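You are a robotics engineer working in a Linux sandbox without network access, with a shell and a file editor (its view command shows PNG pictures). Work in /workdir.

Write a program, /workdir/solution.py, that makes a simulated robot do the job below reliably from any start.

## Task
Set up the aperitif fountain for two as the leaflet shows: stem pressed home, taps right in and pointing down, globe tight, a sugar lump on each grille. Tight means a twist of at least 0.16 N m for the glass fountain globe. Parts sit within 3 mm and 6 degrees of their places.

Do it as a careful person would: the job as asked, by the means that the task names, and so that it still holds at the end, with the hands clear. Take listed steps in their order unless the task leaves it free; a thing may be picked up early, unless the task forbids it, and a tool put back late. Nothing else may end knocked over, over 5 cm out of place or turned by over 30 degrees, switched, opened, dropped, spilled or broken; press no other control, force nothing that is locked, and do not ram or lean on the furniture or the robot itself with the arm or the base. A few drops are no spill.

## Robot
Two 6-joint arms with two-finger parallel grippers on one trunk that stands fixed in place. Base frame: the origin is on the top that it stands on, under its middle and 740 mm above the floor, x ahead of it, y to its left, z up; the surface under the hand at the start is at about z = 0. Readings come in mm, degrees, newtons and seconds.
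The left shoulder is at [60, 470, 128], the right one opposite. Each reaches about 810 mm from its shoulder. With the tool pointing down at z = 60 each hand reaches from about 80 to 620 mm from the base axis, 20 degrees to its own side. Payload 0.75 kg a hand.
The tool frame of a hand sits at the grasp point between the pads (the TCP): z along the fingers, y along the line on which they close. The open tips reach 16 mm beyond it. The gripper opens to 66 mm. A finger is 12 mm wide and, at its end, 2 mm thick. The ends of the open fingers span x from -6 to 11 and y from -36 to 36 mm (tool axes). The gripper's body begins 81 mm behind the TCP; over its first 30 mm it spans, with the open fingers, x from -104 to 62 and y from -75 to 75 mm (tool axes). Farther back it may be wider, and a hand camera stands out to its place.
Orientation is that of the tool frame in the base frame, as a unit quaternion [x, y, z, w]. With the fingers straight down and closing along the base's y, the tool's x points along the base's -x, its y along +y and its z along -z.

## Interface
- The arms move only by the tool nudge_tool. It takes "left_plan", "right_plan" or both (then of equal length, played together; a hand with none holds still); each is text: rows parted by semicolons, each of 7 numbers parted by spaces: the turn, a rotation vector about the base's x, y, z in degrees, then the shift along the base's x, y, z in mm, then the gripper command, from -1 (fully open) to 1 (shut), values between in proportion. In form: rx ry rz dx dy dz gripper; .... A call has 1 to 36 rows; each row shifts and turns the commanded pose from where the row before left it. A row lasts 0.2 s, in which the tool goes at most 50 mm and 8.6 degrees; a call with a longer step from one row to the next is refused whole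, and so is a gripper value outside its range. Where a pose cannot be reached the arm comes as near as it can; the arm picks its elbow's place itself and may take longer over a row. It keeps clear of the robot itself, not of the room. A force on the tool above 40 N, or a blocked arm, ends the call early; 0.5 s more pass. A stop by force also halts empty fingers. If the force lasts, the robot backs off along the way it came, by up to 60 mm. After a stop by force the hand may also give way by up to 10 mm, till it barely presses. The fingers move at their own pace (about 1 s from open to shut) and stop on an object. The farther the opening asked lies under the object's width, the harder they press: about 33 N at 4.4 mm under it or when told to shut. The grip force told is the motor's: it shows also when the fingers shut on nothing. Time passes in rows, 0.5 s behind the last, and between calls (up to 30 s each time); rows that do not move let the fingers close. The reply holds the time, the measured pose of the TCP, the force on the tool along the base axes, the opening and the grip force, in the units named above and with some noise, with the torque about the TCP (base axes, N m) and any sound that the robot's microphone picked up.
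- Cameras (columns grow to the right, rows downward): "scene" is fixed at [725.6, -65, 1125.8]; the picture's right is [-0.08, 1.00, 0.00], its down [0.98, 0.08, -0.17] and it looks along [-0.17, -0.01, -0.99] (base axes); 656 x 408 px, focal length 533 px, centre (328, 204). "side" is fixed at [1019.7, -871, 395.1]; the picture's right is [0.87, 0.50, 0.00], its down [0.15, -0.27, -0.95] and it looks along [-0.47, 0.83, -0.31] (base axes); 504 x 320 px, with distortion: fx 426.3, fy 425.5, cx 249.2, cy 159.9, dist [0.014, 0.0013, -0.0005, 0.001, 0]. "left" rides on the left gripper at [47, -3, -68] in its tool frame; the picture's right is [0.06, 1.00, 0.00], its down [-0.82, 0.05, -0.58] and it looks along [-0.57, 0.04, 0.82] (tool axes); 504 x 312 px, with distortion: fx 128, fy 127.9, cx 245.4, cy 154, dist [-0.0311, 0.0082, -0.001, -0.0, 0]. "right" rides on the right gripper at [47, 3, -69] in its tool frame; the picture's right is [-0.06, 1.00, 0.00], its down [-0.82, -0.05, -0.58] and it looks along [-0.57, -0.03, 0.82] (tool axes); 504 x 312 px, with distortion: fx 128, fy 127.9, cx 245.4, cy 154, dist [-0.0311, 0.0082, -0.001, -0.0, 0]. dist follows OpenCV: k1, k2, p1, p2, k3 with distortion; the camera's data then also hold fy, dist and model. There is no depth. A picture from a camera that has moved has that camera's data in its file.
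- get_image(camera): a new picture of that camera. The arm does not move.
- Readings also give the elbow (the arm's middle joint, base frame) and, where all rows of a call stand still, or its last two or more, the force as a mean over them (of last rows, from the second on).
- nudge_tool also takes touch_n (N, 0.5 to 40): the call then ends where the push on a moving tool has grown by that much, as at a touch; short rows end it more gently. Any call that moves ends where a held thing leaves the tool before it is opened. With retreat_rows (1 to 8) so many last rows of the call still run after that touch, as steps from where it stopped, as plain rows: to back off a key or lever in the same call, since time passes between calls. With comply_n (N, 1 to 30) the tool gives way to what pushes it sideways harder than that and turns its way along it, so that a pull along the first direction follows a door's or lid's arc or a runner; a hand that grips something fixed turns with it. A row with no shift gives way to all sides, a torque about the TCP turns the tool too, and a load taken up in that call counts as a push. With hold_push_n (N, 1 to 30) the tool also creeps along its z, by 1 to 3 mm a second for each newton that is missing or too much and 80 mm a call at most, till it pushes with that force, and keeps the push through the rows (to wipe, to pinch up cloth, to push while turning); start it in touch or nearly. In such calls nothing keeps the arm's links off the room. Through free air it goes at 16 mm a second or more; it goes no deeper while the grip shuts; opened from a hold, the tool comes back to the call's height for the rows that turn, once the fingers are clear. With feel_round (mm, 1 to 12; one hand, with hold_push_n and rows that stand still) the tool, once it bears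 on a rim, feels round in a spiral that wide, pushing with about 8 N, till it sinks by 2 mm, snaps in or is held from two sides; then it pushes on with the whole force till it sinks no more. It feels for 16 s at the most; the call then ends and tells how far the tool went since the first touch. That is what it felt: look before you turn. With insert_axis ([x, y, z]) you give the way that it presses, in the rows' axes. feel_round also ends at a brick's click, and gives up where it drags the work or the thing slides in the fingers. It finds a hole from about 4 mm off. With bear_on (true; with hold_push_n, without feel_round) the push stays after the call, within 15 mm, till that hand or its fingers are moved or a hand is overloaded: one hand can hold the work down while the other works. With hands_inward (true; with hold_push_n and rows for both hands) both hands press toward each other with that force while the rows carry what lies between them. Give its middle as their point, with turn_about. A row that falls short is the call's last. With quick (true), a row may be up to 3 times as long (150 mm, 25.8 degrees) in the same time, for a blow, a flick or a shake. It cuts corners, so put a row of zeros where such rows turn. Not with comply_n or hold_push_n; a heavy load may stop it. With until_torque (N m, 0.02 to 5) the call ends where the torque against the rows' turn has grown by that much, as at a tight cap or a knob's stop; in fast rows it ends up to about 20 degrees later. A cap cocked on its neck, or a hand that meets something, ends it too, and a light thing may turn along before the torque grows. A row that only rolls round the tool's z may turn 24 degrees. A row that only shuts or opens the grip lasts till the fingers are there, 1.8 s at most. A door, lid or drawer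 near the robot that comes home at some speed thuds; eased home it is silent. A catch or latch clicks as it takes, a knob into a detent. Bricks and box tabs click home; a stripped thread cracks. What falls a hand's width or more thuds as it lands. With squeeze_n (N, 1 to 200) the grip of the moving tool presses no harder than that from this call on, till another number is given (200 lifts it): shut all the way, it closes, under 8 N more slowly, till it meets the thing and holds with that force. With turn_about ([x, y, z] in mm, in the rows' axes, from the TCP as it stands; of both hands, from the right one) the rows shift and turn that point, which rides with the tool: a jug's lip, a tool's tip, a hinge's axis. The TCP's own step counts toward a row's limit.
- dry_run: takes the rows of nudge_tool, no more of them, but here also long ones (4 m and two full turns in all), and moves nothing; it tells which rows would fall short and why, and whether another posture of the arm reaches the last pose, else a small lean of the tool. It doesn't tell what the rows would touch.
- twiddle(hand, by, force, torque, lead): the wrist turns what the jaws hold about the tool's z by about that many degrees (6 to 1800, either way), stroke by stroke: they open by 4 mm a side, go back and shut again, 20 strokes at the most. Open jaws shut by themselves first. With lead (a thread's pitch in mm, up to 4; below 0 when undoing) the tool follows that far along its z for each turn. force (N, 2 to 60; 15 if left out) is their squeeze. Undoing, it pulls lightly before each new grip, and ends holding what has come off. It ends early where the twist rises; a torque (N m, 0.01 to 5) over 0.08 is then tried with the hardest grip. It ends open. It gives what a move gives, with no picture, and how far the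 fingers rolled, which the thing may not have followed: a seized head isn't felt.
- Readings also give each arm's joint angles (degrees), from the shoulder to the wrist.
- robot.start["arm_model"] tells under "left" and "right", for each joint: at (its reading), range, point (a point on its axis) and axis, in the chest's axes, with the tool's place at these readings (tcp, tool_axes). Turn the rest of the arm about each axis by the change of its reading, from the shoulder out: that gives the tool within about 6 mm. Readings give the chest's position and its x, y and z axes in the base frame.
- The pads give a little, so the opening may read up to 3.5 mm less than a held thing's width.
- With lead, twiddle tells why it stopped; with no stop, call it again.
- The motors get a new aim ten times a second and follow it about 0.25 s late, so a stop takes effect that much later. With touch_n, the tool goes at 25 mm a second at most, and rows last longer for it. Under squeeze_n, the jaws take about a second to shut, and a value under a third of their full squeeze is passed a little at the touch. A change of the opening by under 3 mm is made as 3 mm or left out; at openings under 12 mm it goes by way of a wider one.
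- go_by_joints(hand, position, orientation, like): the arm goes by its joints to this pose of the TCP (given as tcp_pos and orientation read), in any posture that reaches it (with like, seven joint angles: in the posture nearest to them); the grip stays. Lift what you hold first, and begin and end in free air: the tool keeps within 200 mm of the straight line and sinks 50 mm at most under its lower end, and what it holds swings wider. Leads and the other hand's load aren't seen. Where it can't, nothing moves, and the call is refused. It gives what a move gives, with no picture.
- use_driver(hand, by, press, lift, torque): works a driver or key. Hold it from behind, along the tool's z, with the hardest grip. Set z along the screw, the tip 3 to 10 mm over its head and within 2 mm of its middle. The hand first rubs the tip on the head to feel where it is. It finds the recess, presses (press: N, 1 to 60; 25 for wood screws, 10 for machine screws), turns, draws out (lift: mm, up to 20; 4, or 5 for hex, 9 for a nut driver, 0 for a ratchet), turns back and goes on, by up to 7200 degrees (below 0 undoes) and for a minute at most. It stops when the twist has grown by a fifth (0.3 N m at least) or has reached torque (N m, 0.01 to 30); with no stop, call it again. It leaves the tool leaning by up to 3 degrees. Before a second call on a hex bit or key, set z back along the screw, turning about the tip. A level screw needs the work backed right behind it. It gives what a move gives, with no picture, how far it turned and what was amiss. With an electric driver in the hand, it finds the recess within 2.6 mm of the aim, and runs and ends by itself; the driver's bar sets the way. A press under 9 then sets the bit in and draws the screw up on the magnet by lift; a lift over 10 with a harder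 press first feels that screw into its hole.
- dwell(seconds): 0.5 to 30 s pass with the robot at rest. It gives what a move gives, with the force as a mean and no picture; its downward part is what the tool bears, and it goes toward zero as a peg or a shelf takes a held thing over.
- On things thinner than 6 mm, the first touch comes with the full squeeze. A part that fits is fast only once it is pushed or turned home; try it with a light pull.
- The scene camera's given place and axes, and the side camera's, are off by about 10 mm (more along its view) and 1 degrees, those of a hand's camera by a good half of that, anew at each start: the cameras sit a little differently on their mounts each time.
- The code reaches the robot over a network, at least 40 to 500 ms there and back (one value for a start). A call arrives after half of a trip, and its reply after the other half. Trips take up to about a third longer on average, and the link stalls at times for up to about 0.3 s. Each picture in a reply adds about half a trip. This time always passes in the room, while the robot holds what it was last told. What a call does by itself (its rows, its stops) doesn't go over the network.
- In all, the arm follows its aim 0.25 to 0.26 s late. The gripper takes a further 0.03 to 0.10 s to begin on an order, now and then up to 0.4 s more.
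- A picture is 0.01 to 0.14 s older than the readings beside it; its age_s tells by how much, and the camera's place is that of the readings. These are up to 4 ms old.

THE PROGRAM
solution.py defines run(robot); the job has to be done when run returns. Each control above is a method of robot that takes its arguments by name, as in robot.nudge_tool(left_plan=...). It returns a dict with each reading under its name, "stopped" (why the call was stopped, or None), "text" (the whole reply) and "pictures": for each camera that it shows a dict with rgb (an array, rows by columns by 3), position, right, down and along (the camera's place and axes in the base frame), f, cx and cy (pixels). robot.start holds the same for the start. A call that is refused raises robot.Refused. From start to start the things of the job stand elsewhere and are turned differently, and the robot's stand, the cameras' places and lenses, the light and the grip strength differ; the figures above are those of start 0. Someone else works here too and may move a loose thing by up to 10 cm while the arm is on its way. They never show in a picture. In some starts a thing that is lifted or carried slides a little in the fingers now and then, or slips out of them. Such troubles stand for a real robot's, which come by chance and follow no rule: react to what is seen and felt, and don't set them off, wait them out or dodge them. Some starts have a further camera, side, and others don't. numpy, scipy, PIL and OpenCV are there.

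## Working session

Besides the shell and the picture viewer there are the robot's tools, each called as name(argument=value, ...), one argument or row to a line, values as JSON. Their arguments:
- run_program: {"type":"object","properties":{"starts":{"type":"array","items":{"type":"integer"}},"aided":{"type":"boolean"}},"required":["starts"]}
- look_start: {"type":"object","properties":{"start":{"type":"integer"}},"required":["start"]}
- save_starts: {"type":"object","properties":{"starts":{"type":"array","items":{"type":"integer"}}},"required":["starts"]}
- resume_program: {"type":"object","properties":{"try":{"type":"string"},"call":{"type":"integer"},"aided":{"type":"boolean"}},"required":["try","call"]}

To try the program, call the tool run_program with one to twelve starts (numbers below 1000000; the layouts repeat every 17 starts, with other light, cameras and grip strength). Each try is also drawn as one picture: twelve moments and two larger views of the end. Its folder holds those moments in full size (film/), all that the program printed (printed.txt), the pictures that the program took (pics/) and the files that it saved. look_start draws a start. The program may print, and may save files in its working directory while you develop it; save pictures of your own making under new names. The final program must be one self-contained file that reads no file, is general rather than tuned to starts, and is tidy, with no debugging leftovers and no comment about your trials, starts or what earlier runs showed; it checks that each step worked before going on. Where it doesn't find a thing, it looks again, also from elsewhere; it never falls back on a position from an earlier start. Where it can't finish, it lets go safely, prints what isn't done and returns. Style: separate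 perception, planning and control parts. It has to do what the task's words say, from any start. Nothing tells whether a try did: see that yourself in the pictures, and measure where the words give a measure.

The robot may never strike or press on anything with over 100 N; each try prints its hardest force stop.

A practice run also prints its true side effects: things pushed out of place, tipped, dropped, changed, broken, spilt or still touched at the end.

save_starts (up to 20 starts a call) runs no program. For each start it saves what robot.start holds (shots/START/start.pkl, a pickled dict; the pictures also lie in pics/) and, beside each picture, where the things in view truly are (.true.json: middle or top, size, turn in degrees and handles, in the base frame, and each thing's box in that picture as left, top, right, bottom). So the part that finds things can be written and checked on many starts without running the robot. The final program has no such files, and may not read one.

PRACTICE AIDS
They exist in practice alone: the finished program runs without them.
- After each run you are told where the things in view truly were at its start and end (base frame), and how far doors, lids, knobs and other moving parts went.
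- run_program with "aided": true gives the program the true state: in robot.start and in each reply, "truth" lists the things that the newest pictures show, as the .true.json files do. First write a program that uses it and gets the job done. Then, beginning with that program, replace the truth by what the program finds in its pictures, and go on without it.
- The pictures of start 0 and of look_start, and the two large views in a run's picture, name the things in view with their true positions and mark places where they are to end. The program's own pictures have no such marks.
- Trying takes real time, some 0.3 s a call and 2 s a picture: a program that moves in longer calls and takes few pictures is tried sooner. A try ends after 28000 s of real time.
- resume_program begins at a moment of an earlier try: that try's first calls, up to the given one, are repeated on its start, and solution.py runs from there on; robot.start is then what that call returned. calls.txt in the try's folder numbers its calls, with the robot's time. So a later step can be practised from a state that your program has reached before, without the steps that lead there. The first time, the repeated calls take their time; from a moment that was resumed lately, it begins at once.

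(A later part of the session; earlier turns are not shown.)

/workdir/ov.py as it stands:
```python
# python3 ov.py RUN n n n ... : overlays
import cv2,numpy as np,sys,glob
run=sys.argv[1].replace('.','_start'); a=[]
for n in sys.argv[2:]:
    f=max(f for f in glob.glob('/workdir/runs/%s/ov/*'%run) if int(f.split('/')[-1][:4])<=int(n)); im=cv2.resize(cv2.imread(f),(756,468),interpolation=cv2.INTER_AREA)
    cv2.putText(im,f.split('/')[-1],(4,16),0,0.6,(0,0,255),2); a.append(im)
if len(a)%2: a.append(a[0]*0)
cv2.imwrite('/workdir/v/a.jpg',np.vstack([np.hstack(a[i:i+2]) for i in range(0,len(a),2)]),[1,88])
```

View /workdir/v/a.jpg

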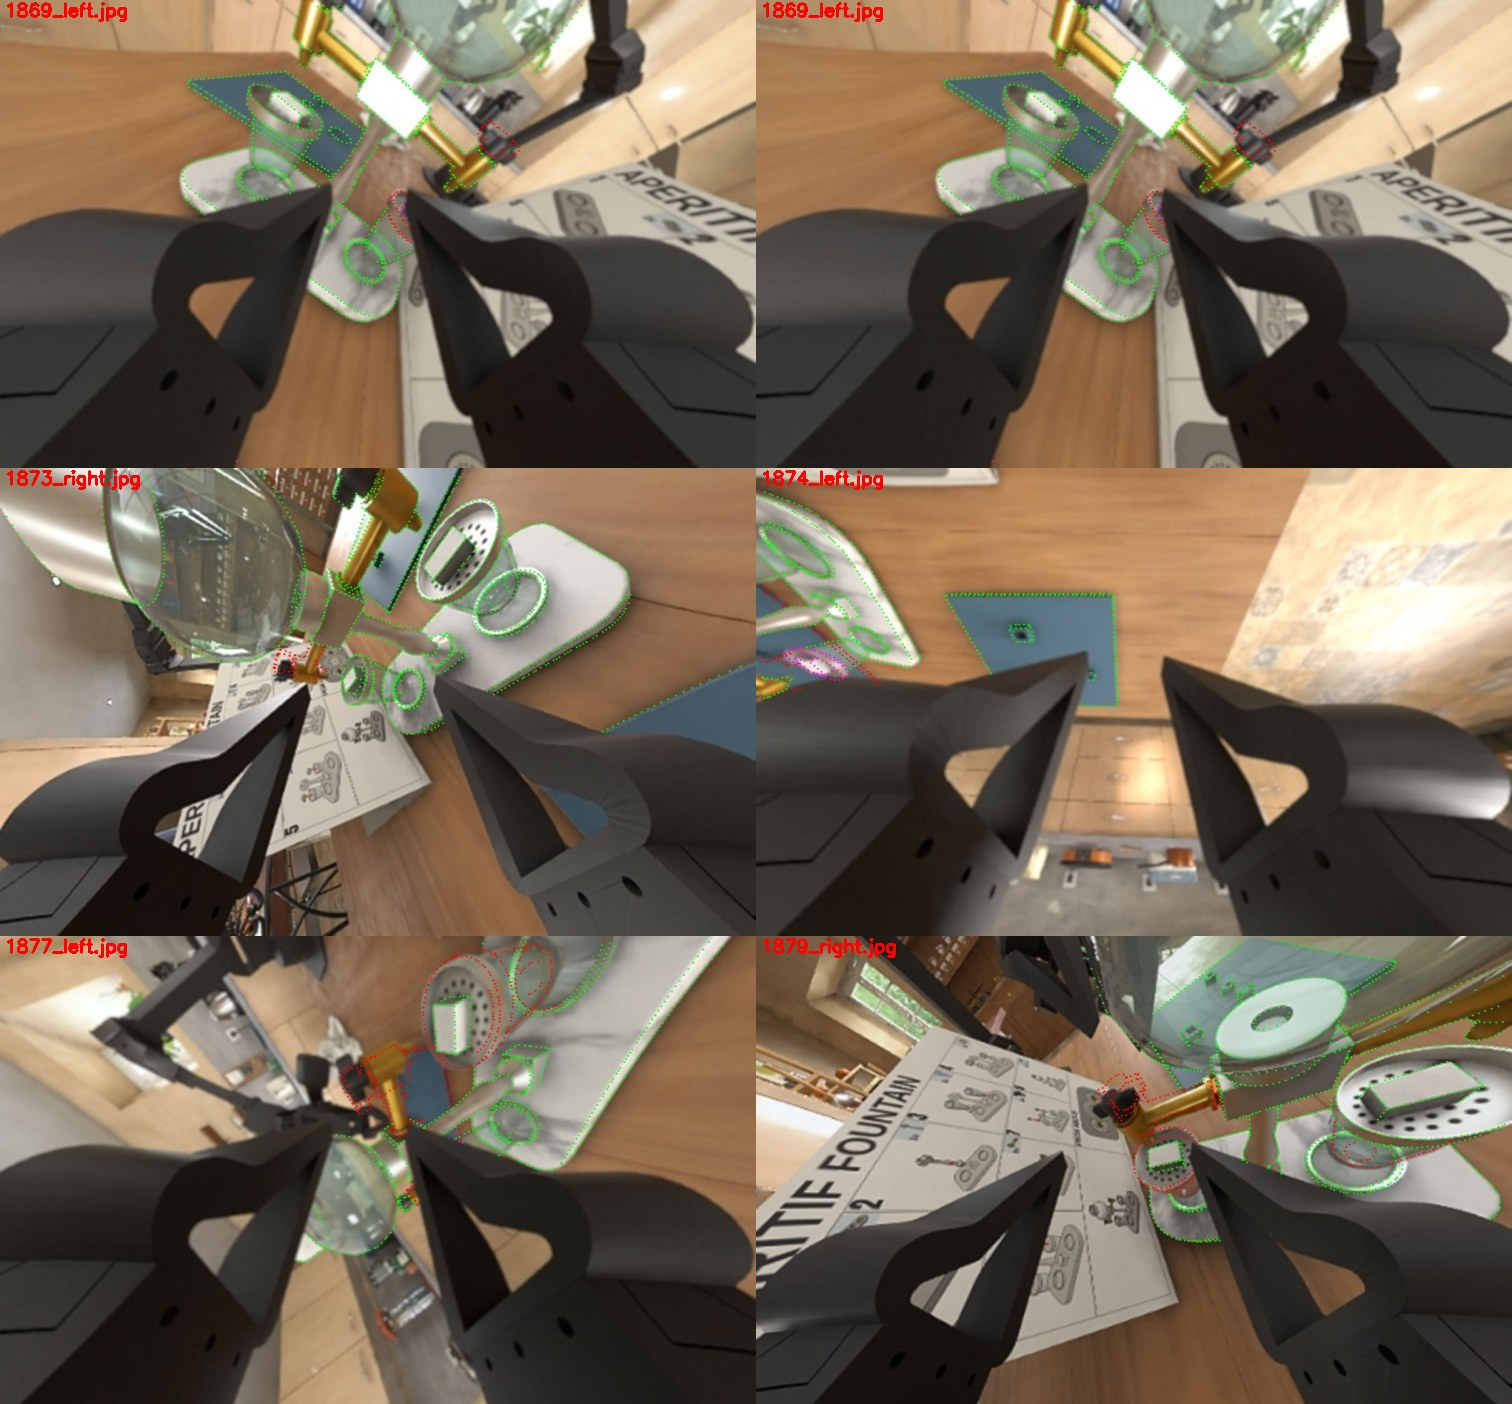

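```bash
cd /workdir && sed -n '/lifted 199/,/measured 230/p' runs/047_start152/trace.txt | cut -c1-220; head -20 runs/047_start152/trace.txt | cut -c1-220; python3 ov.py 047.152 201 204 205 207 208 218
```

```text
lifted 199 glass [ 1.3 -1.2  0.8  5.9  6.3 -0.1] 0.45 [639.0, -204.0, 88.0] -115.00 1 est [ 649.77 -226.36   87.59] 93.70 5.57
    travel 200 r q [28. 40. 65. 62. 71. 87.] miss [ 0.4 -0.5  0.1  0.2  0.1 -0.1]
  look 201 right board:0.40 board:0.31 plinth:0.33 stem:0.25 glass:0.20 glass:0.63 (1.4s)
    glide 202 r miss [ 0.6 -0.8 -2.4 -0.2  0.2 -0. ] push 0.00 F [ 3.   0.2 -2. ] T [-0.03  0.02  0.05] gap 50.20 sur [ 0.13 -0.54 -0.26 -0.14 -0.09  0.32]
    travel 203 l q [ 34.  32.  78.  52.  52. -23.] miss 
  look 204 right board:0.51 board:0.34 plinth:0.37 stem:0.18 globe:0.15 glass:0.03 glass:0.62 (1.0s)
  look 205 left board:0.32 plinth:0.61 stem:0.47 globe:0.13 tap:0.19 glass:0.03 (1.4s)
  measured 205 [466.0, -42.0, 76.0] -61.00 1 est [482.22 -53.25  75.94] 163.45 0.59
    settle 206 r 0.8 [-0.9 -0.   0.1  0.3 -0.2  0.1]
  look 207 right board:0.50 board:0.33 plinth:0.38 stem:0.19 glass:0.13 glass:0.61 (1.0s)
  look 208 left board:0.32 plinth:0.58 stem:0.47 globe:0.10 tap:0.17 glass:0.05 (1.6s)
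  measured 208 [466.0, -42.0, 71.0] -61.00 1 est [481.43 -53.15  71.02] 163.08 0.60
    settle 210 r 0.2 [-0.3  0.1  0.2  0.  -0.4 -0.2]
    glide 211 r miss [-0.4  0.4  0.6  0.  -0.1 -0.1] push 0.00 F [-3.8 -2.3 -0.8] T [-0.05 -0.04 -0.04] gap 50.20 sur [-0.17  1.32 -0.53  0.08  0.36  0.03]
    glide 212 r miss [-0.2  0.4  1.8  0.  -0.1 -0.1] push 0.00 F [-4.8 -3.2 -0.7] T [-0.05 -0.02  0.03] gap 50.20 sur [-0.17  1.41 -0.38  0.09  0.26 -0.26]
    glide 213 r miss [-0.2  0.7  2.   0.1 -0.1  0. ] push 1.50 F [-5.6 -4.1 -0.1] T [ 0.11 -0.11 -0.12] gap 50.20 sur [-0.15  1.29 -0.31  0.09  0.17 -0.15]
    glide 214 r miss [-0.1  0.4  1.8  0.4 -0.1  0.1] push 3.00 F [ 0.8 -1.2  7.9] T [0.03 0.09 0.08] gap 50.20 sur [-0.06  1.3   0.26 -0.46 -0.15  0.19]
  pressed 214 left 5.37 push 3.00 
    glide 216 r miss [ 0.4  0.  -1.3  0.   0.2 -0.3] push 0.00 F [ 0.6  0.2 -1.5] T [-0.02  0.04  0.02] gap 50.20 sur [ 0.08 -0.52 -0.25 -0.24  0.3   0.06]
  look 217 right board:0.51 board:0.37 plinth:0.39 stem:0.21 globe:0.01 glass:0.08 glass:0.63 (1.3s)
  look 218 left board:0.31 plinth:0.58 stem:0.47 globe:0.10 tap:0.21 glass:0.06 (1.1s)
  measured 218 [467.0, -42.0, 71.0] -61.00 1 est [482.37 -53.28  71.64] 162.73 0.43
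    settle 222 r 0.6 [-0.3 -0.4  0.2 -0.1 -0.1  0.3]
    glide 223 r miss [ 0.  -0.3  0.2  0.5  0.1 -0.1] push 0.00 F [ 0.4 -0.1  3.8] T [ 0.04 -0.06 -0.03] gap 50.20 sur [ 0.18  1.25  0.04 -0.54 -0.11  0.34]
    glide 224 r miss [ 0.1 -0.2  2.1  0.4  0.1 -0.2] push 0.00 F [-4.  -3.2  0.5] T [ 0.04  0.01 -0.02] gap 50.20 sur [ 0.23  1.37 -0.56 -0.59 -0.21  0.33]
    glide 225 r miss [ 0.1 -0.1  2.1  0.4  0.  -0.2] push 1.50 F [-2.7 -2.5  4.3] T [0.11 0.06 0.09] gap 50.20 sur [ 0.15  1.39 -0.54 -0.58 -0.1   0.27]
    glide 226 r miss [ 0.1  0.2  1.9  0.1 -0.   0. ] push 3.00 F [-4.6 -3.1  1.7] T [ 0.14 -0.1  -0.1 ] gap 50.20 sur [ 0.18  1.31 -0.41 -0.31  0.15  0.26]
  pressed 226 left 5.63 push 3.00 
    glide 228 r miss [ 0.8 -0.3 -1.6 -0.1  0.2 -0.2] push 0.00 F [ 6.   2.6 -1.6] T [-0.02  0.11  0.09] gap 50.20 sur [ 0.14 -0.67  0.   -0.05  0.11 -0.11]
  look 229 right board:0.50 board:0.34 plinth:0.39 stem:0.23 globe:0.02 glass:0.06 glass:0.65 (2.1s)
  look 230 left board:0.32 plinth:0.59 stem:0.48 globe:0.10 tap:0.22 glass:0.08 (1.4s)
  measured 230 [467.0, -43.0, 71.0] -62.00 1 est [482.45 -53.76  71.37] 162.45 0.53
  look 6 left board:0.55 board:0.30 plinth:0.28 (1.6s)
  look 7 right board:0.55 board:0.54 plinth:0.44 (1.2s)
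survey plinth True [534.0, -16.0, 19.0] -170.00 0 est [537.09 -21.65  19.04] -168.93 0.01
survey leaflet True n o   t r u t h
survey grille True [655.0, 271.0, 16.0] 4.00 0 est [651.84 266.34  16.03] -0.36 0.06
survey grille True [606.0, -333.0, 16.0] 98.00 0 est [ 612.67 -338.24   16.01] 0.54 0.05
survey stem True [469.0, 161.0, 19.0] -117.00 88 est [470.97 153.01  24.45] -116.21 89.79
survey globe True [437.0, -238.0, 60.0] 102.00 0 est [ 443.18 -246.64   59.97] 3.66 0.14
survey tap True [523.0, 307.0, 18.0] 146.00 15 est [520.62 299.77  18.43] 147.71 15.05
survey tap True [548.0, -245.0, 18.0] -21.00 15 est [ 554.57 -251.05   18.49] -19.74 14.95
survey glass True [607.0, 469.0, 45.0] -115.00 13 est [601.68 463.41  43.34] -89.10 9.41
survey glass True [640.0, -202.0, 49.0] -115.00 0 est [ 647.47 -202.88   48.94] 3.74 0.04
survey sugar lump True [657.0, 377.0, 14.0] -64.00 0 est [655.96 371.15  23.34] 116.63 11.46
survey sugar lump True [640.0, -447.0, 12.0] -10.00 25 est [ 647.57 -451.54    6.65] 172.71 17.07
survey key True [568.0, -484.0, 8.0] -158.00 96 est [ 581.17 -483.51   17.77] 21.25 98.55
survey key True [470.0, 429.0, 23.0] -130.00 0 est [468.14 418.76  27.26] 52.73 7.92
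== checkpoint 7 next
    slow plan_plinth 6s
drag right 0.25 [-40.   0. -90.]
    travel 8 r q [ 25.  55.  53.  71.  71. -98.] miss [-1.1  0.9  3.7  0.8 -0.4  0.2]
```

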